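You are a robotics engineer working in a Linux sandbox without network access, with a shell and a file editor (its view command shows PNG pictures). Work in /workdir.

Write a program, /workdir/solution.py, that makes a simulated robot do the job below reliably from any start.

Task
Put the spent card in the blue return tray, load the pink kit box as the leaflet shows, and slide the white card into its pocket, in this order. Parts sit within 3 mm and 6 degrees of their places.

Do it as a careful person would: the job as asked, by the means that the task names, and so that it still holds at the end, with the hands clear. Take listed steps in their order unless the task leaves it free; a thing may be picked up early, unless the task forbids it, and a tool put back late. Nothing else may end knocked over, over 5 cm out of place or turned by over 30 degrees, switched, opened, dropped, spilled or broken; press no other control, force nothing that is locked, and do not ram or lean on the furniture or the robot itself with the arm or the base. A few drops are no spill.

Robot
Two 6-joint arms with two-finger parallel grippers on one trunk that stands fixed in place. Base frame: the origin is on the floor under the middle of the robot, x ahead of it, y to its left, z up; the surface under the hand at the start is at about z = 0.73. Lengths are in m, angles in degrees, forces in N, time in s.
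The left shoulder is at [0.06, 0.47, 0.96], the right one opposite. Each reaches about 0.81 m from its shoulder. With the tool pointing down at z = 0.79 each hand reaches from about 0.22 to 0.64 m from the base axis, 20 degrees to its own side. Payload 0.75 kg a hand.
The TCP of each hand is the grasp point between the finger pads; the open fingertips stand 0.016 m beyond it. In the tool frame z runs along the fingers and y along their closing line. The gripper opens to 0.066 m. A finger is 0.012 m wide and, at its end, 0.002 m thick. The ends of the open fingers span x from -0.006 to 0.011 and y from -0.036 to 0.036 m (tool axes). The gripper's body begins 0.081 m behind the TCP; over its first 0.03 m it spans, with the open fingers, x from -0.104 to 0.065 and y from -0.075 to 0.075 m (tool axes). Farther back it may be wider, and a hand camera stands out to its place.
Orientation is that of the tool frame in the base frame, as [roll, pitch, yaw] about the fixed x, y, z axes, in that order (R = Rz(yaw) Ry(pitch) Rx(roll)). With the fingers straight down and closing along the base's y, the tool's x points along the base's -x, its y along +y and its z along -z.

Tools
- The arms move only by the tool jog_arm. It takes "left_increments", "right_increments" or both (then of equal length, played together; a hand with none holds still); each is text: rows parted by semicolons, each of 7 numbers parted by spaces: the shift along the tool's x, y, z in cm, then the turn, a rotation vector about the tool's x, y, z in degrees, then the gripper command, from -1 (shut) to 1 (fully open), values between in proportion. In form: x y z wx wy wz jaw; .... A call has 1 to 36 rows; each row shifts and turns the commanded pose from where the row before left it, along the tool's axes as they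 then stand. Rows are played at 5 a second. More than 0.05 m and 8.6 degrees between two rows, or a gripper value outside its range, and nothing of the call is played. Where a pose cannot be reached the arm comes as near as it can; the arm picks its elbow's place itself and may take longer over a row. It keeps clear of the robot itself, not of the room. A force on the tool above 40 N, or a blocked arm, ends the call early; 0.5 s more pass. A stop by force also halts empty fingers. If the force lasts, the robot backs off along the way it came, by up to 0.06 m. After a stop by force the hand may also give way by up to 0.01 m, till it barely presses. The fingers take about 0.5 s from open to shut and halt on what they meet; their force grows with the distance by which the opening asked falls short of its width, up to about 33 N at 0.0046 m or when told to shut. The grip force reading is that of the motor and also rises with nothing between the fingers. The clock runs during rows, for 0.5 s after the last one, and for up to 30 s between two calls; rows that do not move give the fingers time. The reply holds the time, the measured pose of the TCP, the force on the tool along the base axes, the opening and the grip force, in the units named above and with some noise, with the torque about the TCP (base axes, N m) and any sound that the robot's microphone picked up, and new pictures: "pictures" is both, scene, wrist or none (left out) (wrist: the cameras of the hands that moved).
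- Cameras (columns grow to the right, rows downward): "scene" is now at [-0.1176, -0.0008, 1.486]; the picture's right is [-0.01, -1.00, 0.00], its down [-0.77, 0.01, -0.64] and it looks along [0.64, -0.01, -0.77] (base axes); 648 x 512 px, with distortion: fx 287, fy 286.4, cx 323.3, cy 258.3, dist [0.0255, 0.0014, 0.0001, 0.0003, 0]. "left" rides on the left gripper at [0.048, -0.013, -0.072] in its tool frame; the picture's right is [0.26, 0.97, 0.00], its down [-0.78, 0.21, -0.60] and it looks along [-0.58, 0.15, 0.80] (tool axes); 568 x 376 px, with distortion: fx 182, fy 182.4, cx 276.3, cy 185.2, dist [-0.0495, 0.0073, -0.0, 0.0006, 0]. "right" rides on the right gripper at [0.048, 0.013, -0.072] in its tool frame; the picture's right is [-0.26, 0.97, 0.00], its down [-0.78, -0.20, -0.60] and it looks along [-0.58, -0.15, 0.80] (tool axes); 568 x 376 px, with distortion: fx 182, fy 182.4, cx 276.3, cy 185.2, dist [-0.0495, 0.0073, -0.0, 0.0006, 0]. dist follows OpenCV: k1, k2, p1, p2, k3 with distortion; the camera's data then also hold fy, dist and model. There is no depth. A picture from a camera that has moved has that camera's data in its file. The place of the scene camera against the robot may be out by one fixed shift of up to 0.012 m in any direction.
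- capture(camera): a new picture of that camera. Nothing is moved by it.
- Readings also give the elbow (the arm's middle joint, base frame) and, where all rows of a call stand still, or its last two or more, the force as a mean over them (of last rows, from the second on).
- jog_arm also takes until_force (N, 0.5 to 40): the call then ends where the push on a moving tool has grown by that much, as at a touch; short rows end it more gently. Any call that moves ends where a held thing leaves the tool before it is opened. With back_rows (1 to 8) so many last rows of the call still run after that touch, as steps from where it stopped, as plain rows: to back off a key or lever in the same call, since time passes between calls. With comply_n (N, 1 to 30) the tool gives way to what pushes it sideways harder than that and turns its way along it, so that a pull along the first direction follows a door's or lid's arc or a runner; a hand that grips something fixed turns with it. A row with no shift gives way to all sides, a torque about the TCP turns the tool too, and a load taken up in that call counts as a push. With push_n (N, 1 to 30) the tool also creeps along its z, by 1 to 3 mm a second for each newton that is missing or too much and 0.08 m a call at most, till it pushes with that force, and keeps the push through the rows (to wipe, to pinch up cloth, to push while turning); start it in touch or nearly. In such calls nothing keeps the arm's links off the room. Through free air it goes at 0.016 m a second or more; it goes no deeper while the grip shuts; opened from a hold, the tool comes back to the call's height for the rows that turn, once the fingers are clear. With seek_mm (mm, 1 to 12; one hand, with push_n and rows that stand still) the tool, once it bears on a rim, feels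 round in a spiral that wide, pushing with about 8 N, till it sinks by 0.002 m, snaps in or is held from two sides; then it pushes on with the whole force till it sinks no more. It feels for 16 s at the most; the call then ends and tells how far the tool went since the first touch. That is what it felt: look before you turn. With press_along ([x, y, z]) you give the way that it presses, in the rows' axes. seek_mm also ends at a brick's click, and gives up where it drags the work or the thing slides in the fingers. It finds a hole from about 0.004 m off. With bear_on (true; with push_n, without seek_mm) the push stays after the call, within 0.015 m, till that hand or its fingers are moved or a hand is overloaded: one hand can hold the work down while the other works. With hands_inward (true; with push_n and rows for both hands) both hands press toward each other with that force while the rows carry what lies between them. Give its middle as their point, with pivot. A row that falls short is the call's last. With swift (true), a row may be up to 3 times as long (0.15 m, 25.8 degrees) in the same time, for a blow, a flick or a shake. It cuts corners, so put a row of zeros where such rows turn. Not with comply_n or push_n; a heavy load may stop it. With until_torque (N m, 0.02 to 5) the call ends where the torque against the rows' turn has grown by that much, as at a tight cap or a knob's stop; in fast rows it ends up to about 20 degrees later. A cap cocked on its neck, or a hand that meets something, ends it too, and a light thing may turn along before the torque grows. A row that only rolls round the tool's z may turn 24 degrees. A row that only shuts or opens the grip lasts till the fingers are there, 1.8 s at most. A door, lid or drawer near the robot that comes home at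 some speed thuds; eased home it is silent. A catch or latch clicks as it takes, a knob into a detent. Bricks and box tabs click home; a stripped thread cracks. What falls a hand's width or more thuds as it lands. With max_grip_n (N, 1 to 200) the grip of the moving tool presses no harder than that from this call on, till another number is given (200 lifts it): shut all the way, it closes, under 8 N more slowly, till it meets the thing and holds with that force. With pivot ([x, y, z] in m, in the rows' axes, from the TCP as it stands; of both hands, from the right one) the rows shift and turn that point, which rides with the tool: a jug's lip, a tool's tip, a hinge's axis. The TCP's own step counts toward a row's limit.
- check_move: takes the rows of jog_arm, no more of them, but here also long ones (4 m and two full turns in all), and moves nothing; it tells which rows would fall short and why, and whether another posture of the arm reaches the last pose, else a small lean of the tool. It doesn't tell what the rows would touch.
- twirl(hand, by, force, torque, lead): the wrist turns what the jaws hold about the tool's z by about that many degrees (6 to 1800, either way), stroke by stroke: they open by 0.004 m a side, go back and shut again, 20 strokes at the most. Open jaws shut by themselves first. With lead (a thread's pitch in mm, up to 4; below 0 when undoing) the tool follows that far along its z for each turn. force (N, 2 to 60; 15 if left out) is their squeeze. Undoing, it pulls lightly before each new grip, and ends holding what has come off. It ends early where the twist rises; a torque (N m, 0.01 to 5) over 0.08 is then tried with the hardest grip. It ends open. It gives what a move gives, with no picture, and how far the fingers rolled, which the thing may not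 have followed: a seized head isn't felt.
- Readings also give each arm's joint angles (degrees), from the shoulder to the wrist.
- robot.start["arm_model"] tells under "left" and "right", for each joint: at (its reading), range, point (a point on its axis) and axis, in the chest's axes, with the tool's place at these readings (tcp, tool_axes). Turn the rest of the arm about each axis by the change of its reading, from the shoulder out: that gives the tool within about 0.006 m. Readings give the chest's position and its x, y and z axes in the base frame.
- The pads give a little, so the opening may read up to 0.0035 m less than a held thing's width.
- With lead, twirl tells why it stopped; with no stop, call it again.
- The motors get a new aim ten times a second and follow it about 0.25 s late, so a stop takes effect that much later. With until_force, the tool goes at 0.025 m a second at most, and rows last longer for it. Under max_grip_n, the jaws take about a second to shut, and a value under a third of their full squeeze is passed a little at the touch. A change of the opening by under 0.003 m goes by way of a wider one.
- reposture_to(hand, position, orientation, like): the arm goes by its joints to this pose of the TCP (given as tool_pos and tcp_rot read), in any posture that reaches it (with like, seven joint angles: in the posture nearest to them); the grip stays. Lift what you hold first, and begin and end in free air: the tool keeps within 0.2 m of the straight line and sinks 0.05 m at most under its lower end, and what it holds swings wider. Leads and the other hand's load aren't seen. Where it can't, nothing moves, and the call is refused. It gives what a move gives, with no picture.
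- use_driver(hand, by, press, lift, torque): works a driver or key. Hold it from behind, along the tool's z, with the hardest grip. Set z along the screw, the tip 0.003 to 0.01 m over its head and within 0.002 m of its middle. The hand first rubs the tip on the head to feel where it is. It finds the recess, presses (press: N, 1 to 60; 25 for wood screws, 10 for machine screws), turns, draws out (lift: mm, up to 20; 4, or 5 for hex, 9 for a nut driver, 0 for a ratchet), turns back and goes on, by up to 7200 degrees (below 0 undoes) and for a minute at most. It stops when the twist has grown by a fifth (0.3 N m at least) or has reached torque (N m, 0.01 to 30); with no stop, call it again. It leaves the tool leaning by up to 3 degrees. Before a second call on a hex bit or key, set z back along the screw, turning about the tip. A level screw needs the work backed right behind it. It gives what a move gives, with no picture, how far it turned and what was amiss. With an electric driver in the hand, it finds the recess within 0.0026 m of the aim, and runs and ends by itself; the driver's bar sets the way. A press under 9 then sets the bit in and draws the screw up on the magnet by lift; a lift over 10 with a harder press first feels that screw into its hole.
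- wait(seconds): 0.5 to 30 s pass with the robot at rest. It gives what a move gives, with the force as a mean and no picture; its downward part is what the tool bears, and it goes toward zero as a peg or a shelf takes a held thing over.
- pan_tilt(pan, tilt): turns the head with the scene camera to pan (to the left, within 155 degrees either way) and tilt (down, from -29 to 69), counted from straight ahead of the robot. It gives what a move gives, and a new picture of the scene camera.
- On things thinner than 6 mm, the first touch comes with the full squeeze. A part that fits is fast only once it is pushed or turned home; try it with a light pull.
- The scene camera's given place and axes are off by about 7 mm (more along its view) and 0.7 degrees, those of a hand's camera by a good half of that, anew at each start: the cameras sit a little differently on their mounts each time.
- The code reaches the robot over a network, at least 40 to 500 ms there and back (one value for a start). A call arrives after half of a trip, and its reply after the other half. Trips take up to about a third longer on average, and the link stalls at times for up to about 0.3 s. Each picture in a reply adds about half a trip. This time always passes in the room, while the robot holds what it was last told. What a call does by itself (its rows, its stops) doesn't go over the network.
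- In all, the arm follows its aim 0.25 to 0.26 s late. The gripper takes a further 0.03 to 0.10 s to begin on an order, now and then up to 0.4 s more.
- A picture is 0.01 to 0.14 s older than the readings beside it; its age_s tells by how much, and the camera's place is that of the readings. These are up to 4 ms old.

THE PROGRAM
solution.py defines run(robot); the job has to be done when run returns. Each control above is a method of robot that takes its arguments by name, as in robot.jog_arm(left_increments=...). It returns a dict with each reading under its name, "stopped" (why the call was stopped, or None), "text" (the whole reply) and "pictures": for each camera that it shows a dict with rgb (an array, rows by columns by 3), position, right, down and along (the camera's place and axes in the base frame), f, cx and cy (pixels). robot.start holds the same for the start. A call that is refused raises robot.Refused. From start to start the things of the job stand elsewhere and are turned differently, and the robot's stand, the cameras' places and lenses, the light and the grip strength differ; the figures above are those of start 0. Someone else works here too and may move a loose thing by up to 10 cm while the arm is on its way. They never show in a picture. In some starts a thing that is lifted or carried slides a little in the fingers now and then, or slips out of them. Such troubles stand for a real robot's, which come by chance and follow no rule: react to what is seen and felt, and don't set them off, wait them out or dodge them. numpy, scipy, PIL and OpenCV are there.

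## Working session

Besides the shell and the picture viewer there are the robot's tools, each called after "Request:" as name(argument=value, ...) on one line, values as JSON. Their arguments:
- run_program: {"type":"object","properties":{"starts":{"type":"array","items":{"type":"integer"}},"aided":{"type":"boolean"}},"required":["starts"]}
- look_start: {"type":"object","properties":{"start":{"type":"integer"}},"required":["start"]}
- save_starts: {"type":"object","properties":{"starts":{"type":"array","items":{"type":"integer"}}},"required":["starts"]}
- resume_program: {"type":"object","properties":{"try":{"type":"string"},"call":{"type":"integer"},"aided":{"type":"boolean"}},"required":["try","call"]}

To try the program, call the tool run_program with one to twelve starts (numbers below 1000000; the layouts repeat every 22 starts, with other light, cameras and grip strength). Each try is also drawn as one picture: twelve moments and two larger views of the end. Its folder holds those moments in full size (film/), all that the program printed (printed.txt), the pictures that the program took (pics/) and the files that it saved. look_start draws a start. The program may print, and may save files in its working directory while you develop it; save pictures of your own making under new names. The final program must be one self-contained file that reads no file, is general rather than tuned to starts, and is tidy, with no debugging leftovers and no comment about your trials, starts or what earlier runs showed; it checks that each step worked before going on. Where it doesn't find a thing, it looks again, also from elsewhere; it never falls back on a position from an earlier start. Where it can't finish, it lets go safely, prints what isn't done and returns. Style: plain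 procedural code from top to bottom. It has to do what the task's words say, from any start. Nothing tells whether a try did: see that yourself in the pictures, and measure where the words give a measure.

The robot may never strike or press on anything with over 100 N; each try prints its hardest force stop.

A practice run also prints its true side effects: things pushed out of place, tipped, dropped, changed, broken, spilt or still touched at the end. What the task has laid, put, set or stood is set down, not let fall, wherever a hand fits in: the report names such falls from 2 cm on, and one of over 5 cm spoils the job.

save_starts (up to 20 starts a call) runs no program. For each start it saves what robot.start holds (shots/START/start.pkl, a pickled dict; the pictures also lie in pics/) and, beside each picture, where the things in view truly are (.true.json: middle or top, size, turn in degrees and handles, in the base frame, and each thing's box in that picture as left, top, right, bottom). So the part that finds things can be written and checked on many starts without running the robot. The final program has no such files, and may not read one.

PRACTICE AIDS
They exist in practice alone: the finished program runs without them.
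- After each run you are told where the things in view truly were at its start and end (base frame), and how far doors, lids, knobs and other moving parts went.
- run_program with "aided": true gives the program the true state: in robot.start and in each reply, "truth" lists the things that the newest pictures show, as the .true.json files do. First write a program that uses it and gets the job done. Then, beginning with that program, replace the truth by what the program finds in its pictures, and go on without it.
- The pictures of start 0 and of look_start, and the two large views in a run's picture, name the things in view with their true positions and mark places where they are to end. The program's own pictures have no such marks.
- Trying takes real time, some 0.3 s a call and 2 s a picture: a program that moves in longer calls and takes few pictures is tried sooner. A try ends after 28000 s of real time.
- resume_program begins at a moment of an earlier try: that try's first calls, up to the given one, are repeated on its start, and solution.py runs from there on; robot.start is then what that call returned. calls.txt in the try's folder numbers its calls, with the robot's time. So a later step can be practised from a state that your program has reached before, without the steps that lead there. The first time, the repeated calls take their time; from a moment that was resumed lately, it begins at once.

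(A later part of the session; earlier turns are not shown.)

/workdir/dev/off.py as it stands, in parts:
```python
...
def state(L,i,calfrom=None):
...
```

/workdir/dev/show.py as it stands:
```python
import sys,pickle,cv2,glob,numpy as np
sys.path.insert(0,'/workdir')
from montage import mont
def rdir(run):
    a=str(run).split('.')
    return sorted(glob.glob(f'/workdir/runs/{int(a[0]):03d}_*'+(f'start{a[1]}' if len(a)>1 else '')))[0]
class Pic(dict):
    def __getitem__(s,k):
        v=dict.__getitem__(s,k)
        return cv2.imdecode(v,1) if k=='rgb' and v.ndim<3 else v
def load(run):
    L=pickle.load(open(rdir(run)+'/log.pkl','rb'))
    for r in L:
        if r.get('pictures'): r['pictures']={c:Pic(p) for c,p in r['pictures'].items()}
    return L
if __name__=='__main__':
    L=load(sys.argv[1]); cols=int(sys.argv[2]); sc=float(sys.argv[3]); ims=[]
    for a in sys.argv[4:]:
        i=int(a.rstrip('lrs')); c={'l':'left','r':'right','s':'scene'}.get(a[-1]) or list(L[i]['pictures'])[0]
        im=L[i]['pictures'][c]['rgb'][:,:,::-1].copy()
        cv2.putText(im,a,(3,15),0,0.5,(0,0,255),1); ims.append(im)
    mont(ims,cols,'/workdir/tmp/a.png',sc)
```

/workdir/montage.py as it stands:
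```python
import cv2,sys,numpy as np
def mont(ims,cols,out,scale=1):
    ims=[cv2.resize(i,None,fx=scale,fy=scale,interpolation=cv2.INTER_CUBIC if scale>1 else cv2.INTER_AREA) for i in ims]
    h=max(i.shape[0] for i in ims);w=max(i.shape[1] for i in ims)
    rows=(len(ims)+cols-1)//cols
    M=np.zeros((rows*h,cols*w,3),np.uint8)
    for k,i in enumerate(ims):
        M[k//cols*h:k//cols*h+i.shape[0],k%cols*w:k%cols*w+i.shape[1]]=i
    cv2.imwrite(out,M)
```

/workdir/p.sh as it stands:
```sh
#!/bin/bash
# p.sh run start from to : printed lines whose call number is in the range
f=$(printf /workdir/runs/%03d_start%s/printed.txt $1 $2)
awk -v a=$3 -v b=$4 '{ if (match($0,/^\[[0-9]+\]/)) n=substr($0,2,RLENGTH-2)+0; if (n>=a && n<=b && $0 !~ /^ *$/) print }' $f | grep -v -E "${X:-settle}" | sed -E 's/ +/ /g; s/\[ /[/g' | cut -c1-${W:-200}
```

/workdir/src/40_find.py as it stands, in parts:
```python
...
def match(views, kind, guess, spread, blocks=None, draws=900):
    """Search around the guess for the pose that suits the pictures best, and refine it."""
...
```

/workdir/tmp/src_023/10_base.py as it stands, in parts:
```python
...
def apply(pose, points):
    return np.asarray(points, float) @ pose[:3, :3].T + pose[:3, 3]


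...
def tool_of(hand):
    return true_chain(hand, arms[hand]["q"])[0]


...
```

View /workdir/tmp/a.png

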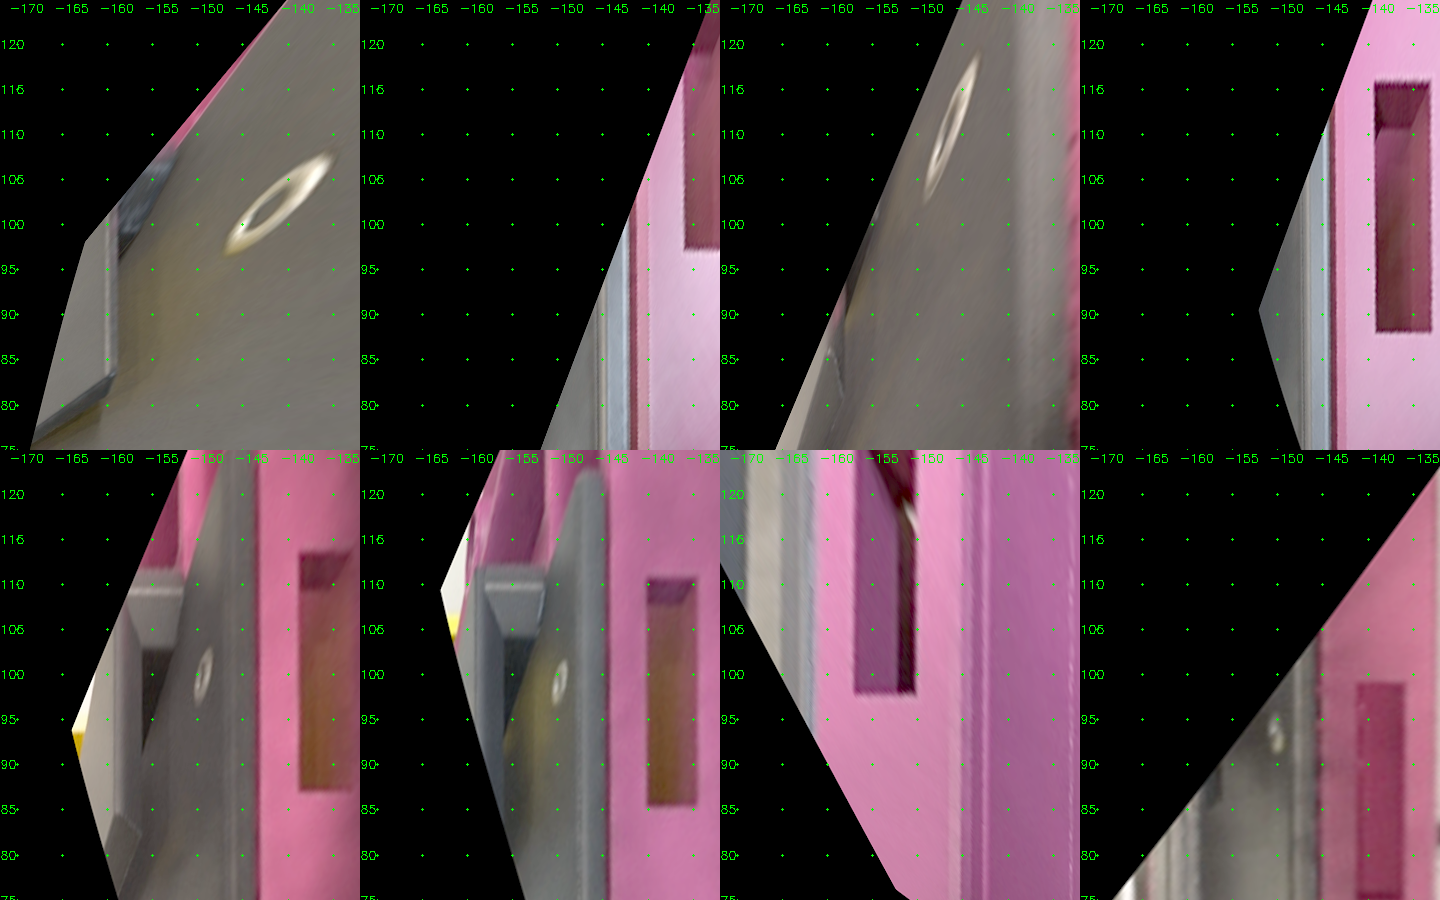

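```bash
cd /workdir && python3 dev/show.py 26.133 2 1 565 566 714 713 >/dev/null; X="settle|steer|part\?" W=150 ./p.sh 26 130 500 660 | grep -v truth | sed -E 's/ lag .*//; s/ \([0-9]+, [0-9.]+\)//; s/locate divider//' | cut -c1-125
```

```text
[504]  (-4.8 433.8 59.7 | yaw 0.4 lean 1.4) moved [-4.13 0.51 4.41 0.54 1.18 0.29] 109 0.99 0.85 ('nobox', 0) w 1.9
[504] locate stand (1.2 382.1 -1.4 | yaw 0.8 lean 1.1) moved [-0.54 -0.57 0.83 0.02 -0.01 0.38] 81 0.69 0.65 ('nobox', 0) 
[504] PLAN divider (-4.8 433.8 59.7 | yaw 0.4 lean 1.4) -0.1 left carry [-27.6 0.2 60.29] (-27.1 55.3 142.8 | yaw 179.8 lean 
[511]  (4.9 52.3 213.3 | yaw -0.5 lean 0.5) moved [4.08 -0.1 -0.71 -0.29 -0.27 -0.27] 128 0.92 0.88 w 1.9
[513] stage 0 [-1.64 0.48 -1.95 -1.63 -0.53 0.3 ] [-5.9, 6.1, -2.7] el 51
[516]  (-2.1 55.5 194.6 | yaw 0.6 lean 0.9) moved [0.24 0.38 -0.56 -0.07 0.39 0.36] 139 0.91 0.90 w 1.9
[518] stage 1 [1.35 -0.45 1.8 1.36 -0.04 1.82] [11.8, -10.7, 3.1] el 53
[521]  (1.4 55.0 185.9 | yaw -0.0 lean 0.1) moved [-0.36 0.06 0.05 0.07 0.02 -0.03] 144 0.90 0.87 w 1.9
[524] stage 2 [-0.67 -0.53 0.73 -0.67 0.18 -0.12] [1.3, -2.0, 2.6] el 60
[527]  (-4.3 55.3 155.9 | yaw 0.1 lean 3.4) moved [-3.6 0.34 -3.39 0.22 3.53 0.29] 143 0.71 0.82 w 1.9
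[527] SNAG [-4.51 0.65 -10.79 -4.06 -0. 4.55]
[528] stage 1 [-1.54 -0.08 -3.61 -1.53 -1.34 -1.4 ] [-1.6, 0.7, -4.3] el 59
[531]  (-1.1 53.9 182.3 | yaw 0.1 lean 0.3) moved [0.6 -0.24 0.73 0.11 -0.29 -0.19] 143 0.94 0.87 w 1.9
[534] stage 2 [-1.12 -0.48 1.62 -1.11 -1.71 1.6 ] [9.5, -10.3, 1.0] el 63
[537]  (-1.3 53.5 160.8 | yaw 0.7 lean 0.7) moved [-0.34 -0.38 0.23 -0.27 0.47 0.42] 143 0.78 0.83 w 1.9
[539] stage 3 [-1.03 -0.33 -1.45 -1.02 0.68 0.11] [-1.7, 1.1, 0.8] el 70
[542]  (-0.6 55.3 109.5 | yaw 0.4 lean 0.3) moved [0.32 0.27 -3.71 -0.09 -0.14 0.64] 138 0.92 0.84 w 1.9
[545] stage 4 [3.13 -2.22 13.43 3.14 -1.46 11.28] [-9.3, 8.4, 12.2] el 70
[548]  (1.8 54.9 104.7 | yaw -0.2 lean 2.1) moved [-1.29 1.72 0.39 1.74 1.45 -0.07] 105 0.91 0.85 w 2.1
[548] SNAG [1.83 -0.6 10.48 1.87 0.36 15. ]
[549] stage 3 [1.5 -1.04 -1.07 1.5 -0.8 -1.01] [9.0, -9.2, -0.5] el 72
[552]  (1.5 52.9 112.6 | yaw -0.1 lean 1.1) moved [0.03 -1.4 -0.36 -1.22 -0.09 -0.07] 138 0.89 0.87 w 2.0
[557] stage 4 [5.82 -2.72 19.12 5.92 -1.31 12.23] [-4.0, 4.1, 17.4] el 73
[560]  (3.7 52.7 107.9 | yaw -0.5 lean 1.0) moved [-2.2 -0.32 0.32 -0.13 1.56 -0.19] 113 0.77 0.87 w 2.2
[560] SNAG [2.15 -3.51 15.8 2.16 -1.11 16.09]
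[562] stage 3 [-1.9 0.43 0.84 -1.9 -0.38 0.13] [-0.2, -0.6, 1.3] el 74
[565]  (-3.5 54.7 114.4 | yaw 0.3 lean 1.1) moved [-1.25 -0.04 0.06 -0.02 1.16 0.04] 116 0.89 0.80 w 2.0
[569] stage 4 [4.73 -0.4 20.69 4.82 -0.75 13.98] [2.7, -3.2, 20.6] el 76
[572]  (3.1 54.3 106.8 | yaw -0.5 lean 1.4) moved [-1.69 -0.09 -2.48 -0.8 1.48 -0.51] 110 0.84 0.84 w 1.8
[572] SNAG [4.64 -1.75 14.78 4.65 0.36 14.84]
[573] stage 3 [-1.73 2.51 -2.91 -1.73 2.66 -2.21] [-0.9, 2.6, -4.7] el 75
[576]  (-2.6 58.1 112.6 | yaw -0.1 lean 0.9) moved [-0.27 -0.86 1.26 0.37 0.29 -0.21] 109 0.87 0.83 w 1.8
[580] stage 4 [-2.04 0.17 -3.08 -2.03 0.4 -1.58] [6.9, -11.0, -1.3] el 77
[583]  (-3.3 55.6 88.6 | yaw 1.1 lean 1.7) moved [-1.25 0.3 -1.12 -0.62 1.22 1.18] 53 0.88 0.93 w 2.2
Setback: the divider has turned in the fingers.
[584] SETBACK 1054.3
[587]  (-0.8 56.8 211.6 | yaw -0.6 lean 2.6) moved [0.52 0.19 -0.75 1.05 0.61 -1.56] 61 0.89 0.85 w 2.1
[587] PLAN divider (-0.8 56.8 211.6 | yaw -0.6 lean 2.6) -4.2 left carry [-33.95 0.31 64.08] (-35.2 55.4 154.5 | yaw 180.0 le
[593]  (-0.7 54.3 213.5 | yaw -0.4 lean 0.6) moved [-0.76 0.13 -0.76 -0.13 -0.55 -0.2 ] 128 0.87 0.90 w 2.1
[594] stage 0 [-1.05 1.38 -3.4 -1.04 0.46 -1.04] [-2.7, 3.8, 0.2] el 63
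[597]  (-1.1 56.3 192.9 | yaw 0.3 lean 2.2) moved [0.16 0.39 -0.79 0.95 -0.25 0.18] 139 0.87 0.90 w 2.1
[599] stage 1 [0.1 2.18 -0.5 0.1 0.87 -0.67] [-1.4, 1.6, 0.1] el 68
[602]  (-0.5 56.2 184.5 | yaw 0.3 lean 0.7) moved [-0.34 -0.15 1.09 -0.74 0.38 0.02] 142 0.85 0.84 w 2.1
[604] stage 2 [-1.24 1.31 -2.29 -1.23 2.18 -0.67] [-0.9, 0.5, 1.2] el 71
[607]  (-1.4 57.1 157.8 | yaw 0.1 lean 0.4) moved [0.31 0.19 0.35 -0.11 -0.04 0.34] 144 0.76 0.85 w 2.1
[608] stage 3 [-0.68 0.23 1.18 -0.68 -0.33 1.12] [1.5, -2.4, 2.2] el 76
[611]  (-0.7 54.9 115.5 | yaw 0.7 lean 0.5) moved [-0.03 -0.06 0.39 -0.05 0.46 0.61] 128 0.89 0.87 w 2.1
[614] stage 4 [4.58 -2.84 19.95 4.7 -1.61 12.22] [-0.5, -0.2, 17.3] el 78
[617]  (4.2 51.3 109.2 | yaw -1.2 lean 1.4) moved [-0.44 -1.46 1.14 0.16 0.29 -0.96] 102 0.80 0.80 w 2.1
[617] SNAG [4.09 -6.5 20.42 4.23 -0.85 14.02]
[618] stage 3 [-1.15 1.13 0.4 -1.13 0.62 -2.7 ] [5.9, -5.8, -2.4] el 79
[621]  (-2.2 56.3 113.5 | yaw 1.8 lean 1.9) moved [-1.05 0.39 0.66 -1. 1.87 1.67] 121 0.74 0.84 w 2.1
[625] stage 4 [5.07 -2.77 23.62 5.2 -0.74 15.59] [-3.3, 3.2, 19.4] el 81
[628]  (3.1 53.1 107.5 | yaw -0.5 lean 1.0) moved [-2.12 -0.08 -4.06 -0.38 1.76 -0.02] 100 0.85 0.84 w 2.1
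[628] SNAG [3.13 -2.98 15.44 3.14 -0.75 15.53]
[629] stage 3 [-0.58 1.63 -4.16 -0.57 1.1 -1.77] [4.7, -4.7, -3.7] el 81
[632]  (-1.0 55.9 107.4 | yaw 0.8 lean 2.5) moved [-0.42 -0.41 -3.65 -0.38 1.57 0.68] 119 0.76 0.82 w 1.9
[635] stage 4 [4.45 -2.86 14.44 4.48 -0.91 11.4 ] [-6.6, 5.3, 14.6] el 81
[638]  (3.5 53.1 106.9 | yaw -1.2 lean 1.1) moved [-0.96 -0.05 2.02 0.38 0.01 -0.77] 93 0.83 0.82 w 1.9
[638] SNAG [1.95 -4.69 16.42 2.02 0.8 13.44]
[639] stage 3 [-0.66 1.66 -0.65 -0.64 -0.52 0.79] [3.4, -4.5, -3.9] el 81
[642]  (-3.5 56.4 116.7 | yaw 0.4 lean 2.9) moved [-2.82 0.88 2.64 0.8 2.5 -0.07] 114 0.78 0.85 w 1.9
[647] stage 4 [3.37 -4.58 21.77 3.43 -1.88 16.74] [-2.2, 3.5, 18.4] el 84
[650]  (2.1 52.0 107.9 | yaw -1.1 lean 0.3) moved [-1.39 0.2 -3.38 0.38 1.08 -0.51] 90 0.86 0.87 w 2.0
[650] SNAG [3.55 -5.52 15.89 3.6 -0.51 15.81]
[651] stage 3 [-0.2 0.66 -1.24 -0.2 1.18 -0.13] [5.3, -6.2, -2.9] el 84
[654]  (-0.6 55.3 109.6 | yaw 1.1 lean 1.4) moved [-0.41 -0.63 -3.71 -0.73 1.06 1.19] 112 0.91 0.88 w 2.0
Setback: the divider has turned in the fingers.
[655] SETBACK 1124.4
[658]  (0.3 58.0 213.5 | yaw -0.8 lean 2.1) moved [-0.87 1.25 0.81 1.72 -0.03 -2.14] 55 0.93 0.87 w 2.0
[658] PLAN divider (0.3 58.0 213.5 | yaw -0.8 lean 2.1) -21.6 left carry [-34.04 0.7 65.41] (-36.7 55.8 163.5 | yaw -179.4 le
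```

View /workdir/tmp/a.png

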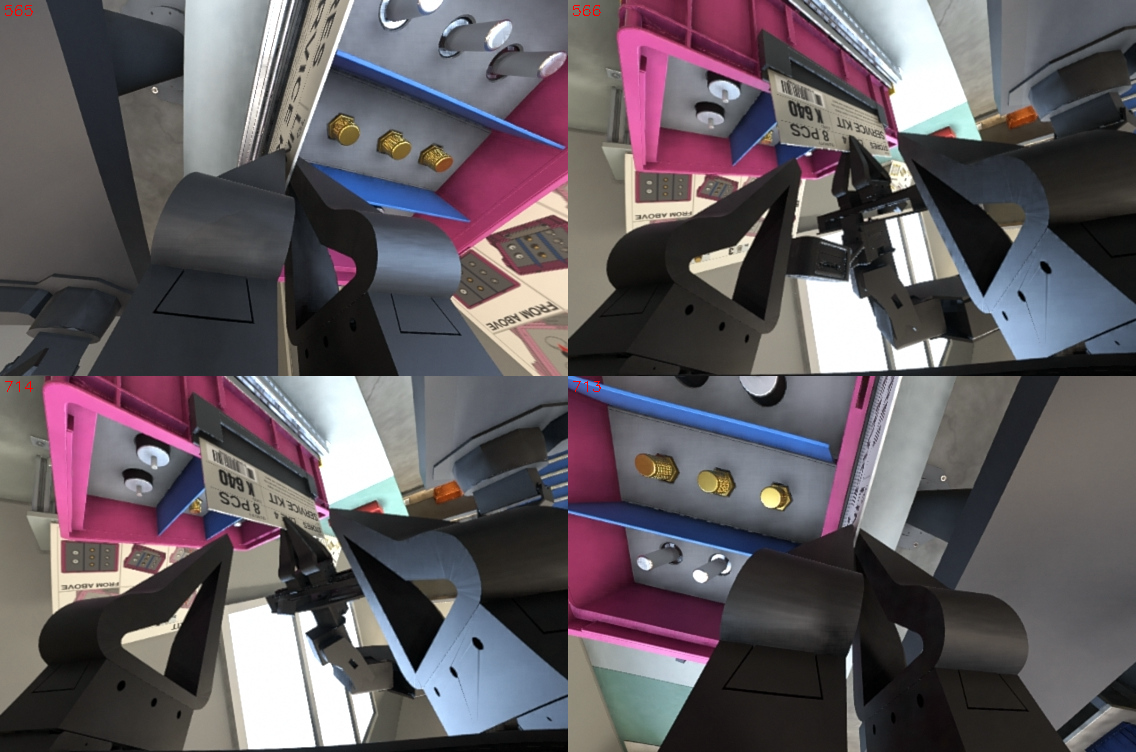

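```bash
cd /workdir && pgrep -f mc.py; wc -l tmp/mc1.txt; for z in wall foam table; do echo $z $(grep -c " $z " tmp/mc1.txt) fail $(grep " $z " tmp/mc1.txt | grep -c FAIL) slack $(grep " $z " tmp/mc1.txt | grep -c slack); done; grep FAIL tmp/mc1.txt | sed -E 's/ +/ /g' | sort -k5 | cut -c1-110
```

```text
7844
123 tmp/mc1.txt
wall 45 fail 22 slack 12
foam 37 fail 3 slack 7
table 41 fail 0 slack 0
17 [0.57 0. ] bump stop foam [-108. 141. 126.] head 81 lean 90 goal [ 0.04 -0.11] FAIL 30s
2 [ 0.57 -0.05] bump stop wall [ 14. 152. 126.] head 176 lean 90 goal [ 0.04 -0.11] FAIL 40s
17 [0.57 0. ] bump stop wall [ 38. 151. 126.] head 22 lean 90 goal [-0.04 -0.11] FAIL 28s
6 [ 0.52 -0.05] bump stop wall [ 38. 152. 126.] head 2 lean 90 goal [ 0.04 -0.11] FAIL 34s
14 [0.57 0. ] bump stop wall [-97. 152. 126.] head 174 lean 90 goal [-0.04 -0.11] FAIL 32s
21 [0.57 0. ] bump stop wall [110. 78. 126.] head -96 lean 90 goal [-0.04 -0.11] FAIL 33s
14 [0.57 0. ] bump stop wall [112. -45. 126.] head 83 lean 90 goal [ 0.04 -0.11] FAIL 26s
18 [0.62 0.05] pin foam [ 56. -103. 118.] head -54 lean 97 goal [-0.07 0.11] FAIL 27s
10 [0.52 0. ] pin foam [ 87. -152. 118.] head 8 lean 97 goal [-0.07 0.11] FAIL 60s
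12 [0.57 0. ] pin wall [ 71. 159. 118.] head 4 lean 97 goal [-0.07 0.11] FAIL 57s
19 [0.62 0. ] pin wall [ 77. -154. 118.] head 171 lean 97 goal [0.07 0.11] FAIL 27s
14 [0.57 0. ] stopper wall [ 108. -153. 119.] head 75 lean 94 goal [-0.07 0. ] FAIL 130s
17 [0.57 0. ] stopper wall [ 36. -159. 119.] head -4 lean 94 goal [-0.07 0. ] FAIL 67s
12 [0.57 0. ] stopper wall [ 54. 159. 119.] head -1 lean 94 goal [0.07 0. ] FAIL 79s
14 [0.57 0. ] stopper wall [ 87. -159. 119.] head -178 lean 94 goal [-0.07 0. ] FAIL 50s
19 [0.62 0. ] stopper wall [-119. 35. 119.] head 97 lean 94 goal [-0.07 0. ] FAIL 47s
14 [0.57 0. ] stopper wall [117. -19. 119.] head 75 lean 94 goal [0.07 0. ] FAIL 47s
12 [0.57 0. ] stopper wall [119. 127. 119.] head -82 lean 94 goal [0.07 0. ] FAIL 62s
12 [0.57 0. ] stopper wall [119. 133. 119.] head -89 lean 94 goal [0. 0.] FAIL 54s
3 [0.52 0.05] pin wall [ -16. -159. 118.] head -8 lean 97 goal [0.07 0.11] FAIL 34s
3 [0.52 0.05] pin wall [ 71. -155. 118.] head 174 lean 97 goal [0. 0.11] FAIL 32s
11 [0.52 0.05] stopper wall [-118. 1. 119.] head -85 lean 94 goal [0.07 0. ] FAIL 60s
5 [0.57 0.05] stopper wall [-119. -117. 119.] head 92 lean 94 goal [-0.07 0. ] FAIL 64s
9 [0.52 0.05] stopper wall [-94. 158. 119.] head -3 lean 94 goal [0.07 0. ] FAIL 58s
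18 [0.62 0.05] stopper wall [119. 54. 119.] head 87 lean 94 goal [0. 0.] FAIL 47s
```

```bash
cd /workdir && pkill -f mc.py; cat > dev/div.py <<'E'
import sys,glob,pickle,os,re; sys.path.insert(0,'/workdir/dev')
from off import *
rows=[]
for d in sorted(glob.glob('/workdir/runs/*')):
    if int(os.path.basename(d)[:3])<int(sys.argv[1]) or not os.path.exists(d+'/log.pkl'): continue
    L=pickle.load(open(d+'/log.pkl','rb')); T0=L[0].get('truth')
    if not T0 or not any(t['name']=='spent card' for t in T0): continue
    c=[t for t in T0 if t['name']=='spent card'][0]; B=np.array(c['centre'])*[1,1,0]+[.152,0,.73]
    ev=[];stage=None
    for ln in open(d+'/printed.txt'):
        m=re.match(r'\[(\d+)\]\s+(\w+) (.*)',ln)
        if not m: continue
        if m[2]=='stage': stage=(int(m[1]),int(m[3].split()[0]),re.findall(r'\[([^\]]*)\]',m[3])[1])
        if m[2]=='locate' and stage and m[3].startswith('divider'): ev.append((stage,int(m[1]))); stage=None
        if m[2]=='PLAN': stage=None
    def est(i,j=None):
        state(L,i,i+1); t=[t for t in L[(j or i)+1]['things'] if t['at']=='hand']
        if not t: return None
        t=t[0]; P=tool_of(t['hand'])@t['pose']; F=apply(P,[(.131,0,0),(-.131,0,0)])*1e3; F=F[np.argsort(F[:,0])]
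        return np.r_[F[:,1]-55*np.sign(F[0,1]),F[:,0].mean(),F[:,2],apply(P,(0,0,.048))[1]*1e3,t['hand']=='left']
    def tru(i):
        tr=[t for j in range(i,i-3,-1) for t in L[j].get('truth',[])]
        pins=[t['centre'] for t in tr if t['name']=='hex stopper' and t['centre'][2]>.8]
        off=(np.mean([p[1] for p in pins])-B[1])*1e3 if pins else 0
        t=sorted([t for t in tr if t['name']=='divider' and abs(t['centre'][1]-B[1])<.1],key=lambda t:-t['centre'][2])
        return ((t[0]['centre'][1]-B[1])*1e3-off,(t[0]['foot_top_z'][0]-.73)*1e3) if t else (np.nan,)*2
    for (a,i),(b,j) in zip(ev,ev[1:]):
        if a[1]==3 and b[1]==4:
            e2,e3=est(i),est(j)
            if e2 is None or e3 is None: continue
            k=max(n for n in range(i,b[0]+1) if n==i or 'settle' in L[n]['tag']); es=est(k,i); ed=est(k+1,i)
            print(os.path.basename(d)[1:3],os.path.basename(d)[9:],j,'RL'[int(e2[6])],'%+d'%np.sign(e2[5]),'bias %.1f'%(e2[5]-tru(i)[0]),'| set %.1f %.1f x %.1f z %.0f | dn %.1f %.1f z %.0f'%(*es[:3],es[3:5].min(),*ed[:2],ed[3:5].min()),'| seen %.1f %.1f'%tuple(e3[:2]),'SNAG' if tru(j)[1]>100 else '')
E
OPENBLAS_NUM_THREADS=1 python3 dev/div.py 23
```

```text
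23 101 446 R -1 bias -1.4 | set -0.7 0.2 x -0.7 z 115 | dn -0.1 -0.7 z 93 | seen 1.7 -1.6 
23 106 448 L +1 bias 0.3 | set 0.6 -0.1 x -0.9 z 114 | dn 0.3 -0.6 z 94 | seen 0.7 -0.7 
23 107 496 R -1 bias -0.3 | set -0.2 0.8 x 0.3 z 114 | dn 0.4 -0.1 z 93 | seen 0.6 -1.4 
23 107 543 L +1 bias 1.7 | set 0.0 0.6 x -0.3 z 111 | dn 0.6 1.2 z 91 | seen 0.7 1.5 
23 90 512 R -1 bias -0.4 | set -0.6 -0.8 x -0.5 z 113 | dn -0.0 -0.4 z 93 | seen 0.3 -1.9 
23 91 426 L -1 bias 1.7 | set 0.4 0.1 x -0.1 z 114 | dn -2.6 -3.7 z 105 | seen -2.3 -4.6 SNAG
23 91 478 L +1 bias -1.3 | set 0.3 0.3 x 1.4 z 114 | dn -1.3 -0.4 z 91 | seen -3.1 0.5 
23 98 499 R -1 bias -0.6 | set -0.8 -0.3 x 0.4 z 112 | dn 0.6 -0.3 z 91 | seen -0.0 -1.8 
23 98 546 L +1 bias 1.2 | set -0.2 -0.4 x -0.3 z 115 | dn -0.0 1.4 z 91 | seen 0.1 2.6 
25 111 533 L +1 bias -0.3 | set 0.4 0.4 x 0.0 z 110 | dn 1.1 1.7 z 90 | seen -0.6 1.3 
25 116 484 R -1 bias 0.1 | set -0.5 0.3 x -0.3 z 114 | dn 0.0 0.2 z 91 | seen 0.4 -2.7 
25 116 535 L +1 bias 1.8 | set 1.0 1.0 x 0.0 z 113 | dn -0.4 1.4 z 89 | seen -0.4 2.8 
25 118 455 L +1 bias -0.5 | set 0.9 0.7 x 0.1 z 112 | dn -1.9 -4.5 z 101 | seen 4.7 -3.4 SNAG
25 118 466 L +1 bias -0.3 | set 0.2 -0.2 x -0.3 z 113 | dn -1.2 -2.0 z 93 | seen -5.1 4.0 
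25 119 517 L -1 bias 1.4 | set 0.3 1.4 x -0.0 z 112 | dn 0.9 1.5 z 89 | seen 2.1 2.1 
25 119 566 L +1 bias -0.4 | set 0.3 -0.9 x -1.0 z 113 | dn -0.9 -1.2 z 92 | seen -4.4 0.5 
25 119 577 L +1 bias -1.2 | set -0.2 -0.6 x 0.6 z 114 | dn -0.6 -0.0 z 94 | seen -1.0 1.4 
25 124 382 R -1 bias -1.1 | set 0.3 0.5 x 0.5 z 114 | dn 0.9 -0.7 z 96 | seen -0.0 -1.2 
25 124 394 R -1 bias -1.6 | set -0.3 -0.7 x 0.2 z 113 | dn -0.5 -1.7 z 89 | seen 0.3 -1.9 
25 124 443 L +1 bias 0.5 | set 0.0 -0.8 x 0.5 z 114 | dn 0.1 0.2 z 87 | seen -1.9 2.4 
26 125 536 R -1 bias -0.8 | set 0.6 0.5 x 0.1 z 113 | dn 2.5 3.8 z 104 | seen 0.9 -2.7 
26 125 586 L +1 bias 0.6 | set 0.1 1.1 x 0.2 z 112 | dn 0.3 0.9 z 93 | seen 0.2 1.1 
26 126 426 L -1 bias 0.6 | set 1.1 -0.7 x 0.1 z 112 | dn -0.6 -0.3 z 92 | seen 0.8 -0.7 
26 126 472 L +1 bias 0.4 | set -0.2 0.0 x -0.5 z 115 | dn 0.3 0.7 z 90 | seen -2.2 1.8 
26 127 440 R -1 bias -0.1 | set 1.6 1.0 x -0.0 z 115 | dn 3.3 5.1 z 106 | seen 2.4 6.1 SNAG
26 127 450 R -1 bias 0.1 | set -0.4 -0.7 x 0.8 z 114 | dn -0.4 -1.2 z 87 | seen 0.8 -3.1 
26 128 515 L +1 bias -0.8 | set -0.5 -0.3 x -0.6 z 115 | dn -1.3 -1.6 z 95 | seen -0.6 0.1 
26 129 452 L +1 bias 0.9 | set -0.4 0.5 x 0.3 z 114 | dn 0.3 0.9 z 89 | seen 0.8 1.5 
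26 130 548 L +1 bias 0.1 | set 0.4 0.5 x -1.0 z 113 | dn 0.4 -2.0 z 104 | seen 0.4 -0.6 SNAG
26 130 560 L +1 bias 0.5 | set 0.2 0.8 x 1.9 z 116 | dn -0.6 -1.5 z 105 | seen -1.1 -3.5 SNAG
26 130 572 L +1 bias -0.4 | set 0.6 0.3 x -2.4 z 110 | dn -1.6 -3.4 z 106 | seen 0.4 -1.7 SNAG
26 130 583 L +1 bias 1.1 | set 1.2 0.9 x 0.2 z 112 | dn -0.3 0.6 z 93 | seen -2.0 3.2 
26 130 617 L +1 bias 0.6 | set 0.2 -0.4 x -0.7 z 113 | dn -2.6 -4.3 z 104 | seen -0.9 -6.5 SNAG
26 130 628 L +1 bias 0.2 | set 0.9 0.5 x -0.1 z 111 | dn -0.9 -4.0 z 108 | seen -0.8 -3.0 SNAG
26 130 638 L +1 bias -0.2 | set 0.7 -0.4 x 1.3 z 114 | dn 0.9 -2.0 z 104 | seen 0.8 -4.7 SNAG
26 130 650 L +1 bias -0.3 | set 1.8 0.8 x -1.6 z 114 | dn -1.5 -5.2 z 109 | seen -0.5 -5.5 SNAG
26 131 551 R -1 bias -0.5 | set -0.1 -0.2 x -1.1 z 111 | dn 1.4 -0.1 z 93 | seen 1.1 -2.2 
26 131 603 L +1 bias -0.2 | set 0.3 0.0 x -0.9 z 112 | dn -0.5 1.0 z 93 | seen -1.6 2.9 
26 132 498 R -1 bias -1.3 | set -0.0 0.8 x -0.4 z 116 | dn -0.2 -0.8 z 93 | seen 0.5 -1.4 
26 132 550 L +1 bias 0.8 | set 0.4 -0.2 x -0.1 z 114 | dn 0.4 1.2 z 91 | seen 0.2 2.2 
26 133 446 L -1 bias -4.4 | set 0.7 0.4 x 1.0 z 114 | dn -2.0 -0.4 z 94 | seen -5.0 2.6 
26 133 457 L -1 bias -4.8 | set -0.2 -0.4 x 0.3 z 114 | dn -2.6 -4.2 z 104 | seen -0.5 -4.1 SNAG
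26 133 466 L -1 bias -3.0 | set 0.4 -0.8 x 2.0 z 116 | dn 0.1 -1.1 z 93 | seen -3.3 0.5 
26 133 520 L +1 bias -1.5 | set -0.0 -0.0 x 0.3 z 113 | dn -1.3 0.3 z 93 | seen -2.5 0.1 
26 134 509 R -1 bias -0.3 | set -0.5 -0.3 x 0.9 z 114 | dn -0.9 -1.3 z 91 | seen -0.5 -1.9 
26 134 560 L +1 bias 0.6 | set -0.9 0.1 x 0.2 z 116 | dn -1.6 -1.1 z 94 | seen 0.6 0.2 
```

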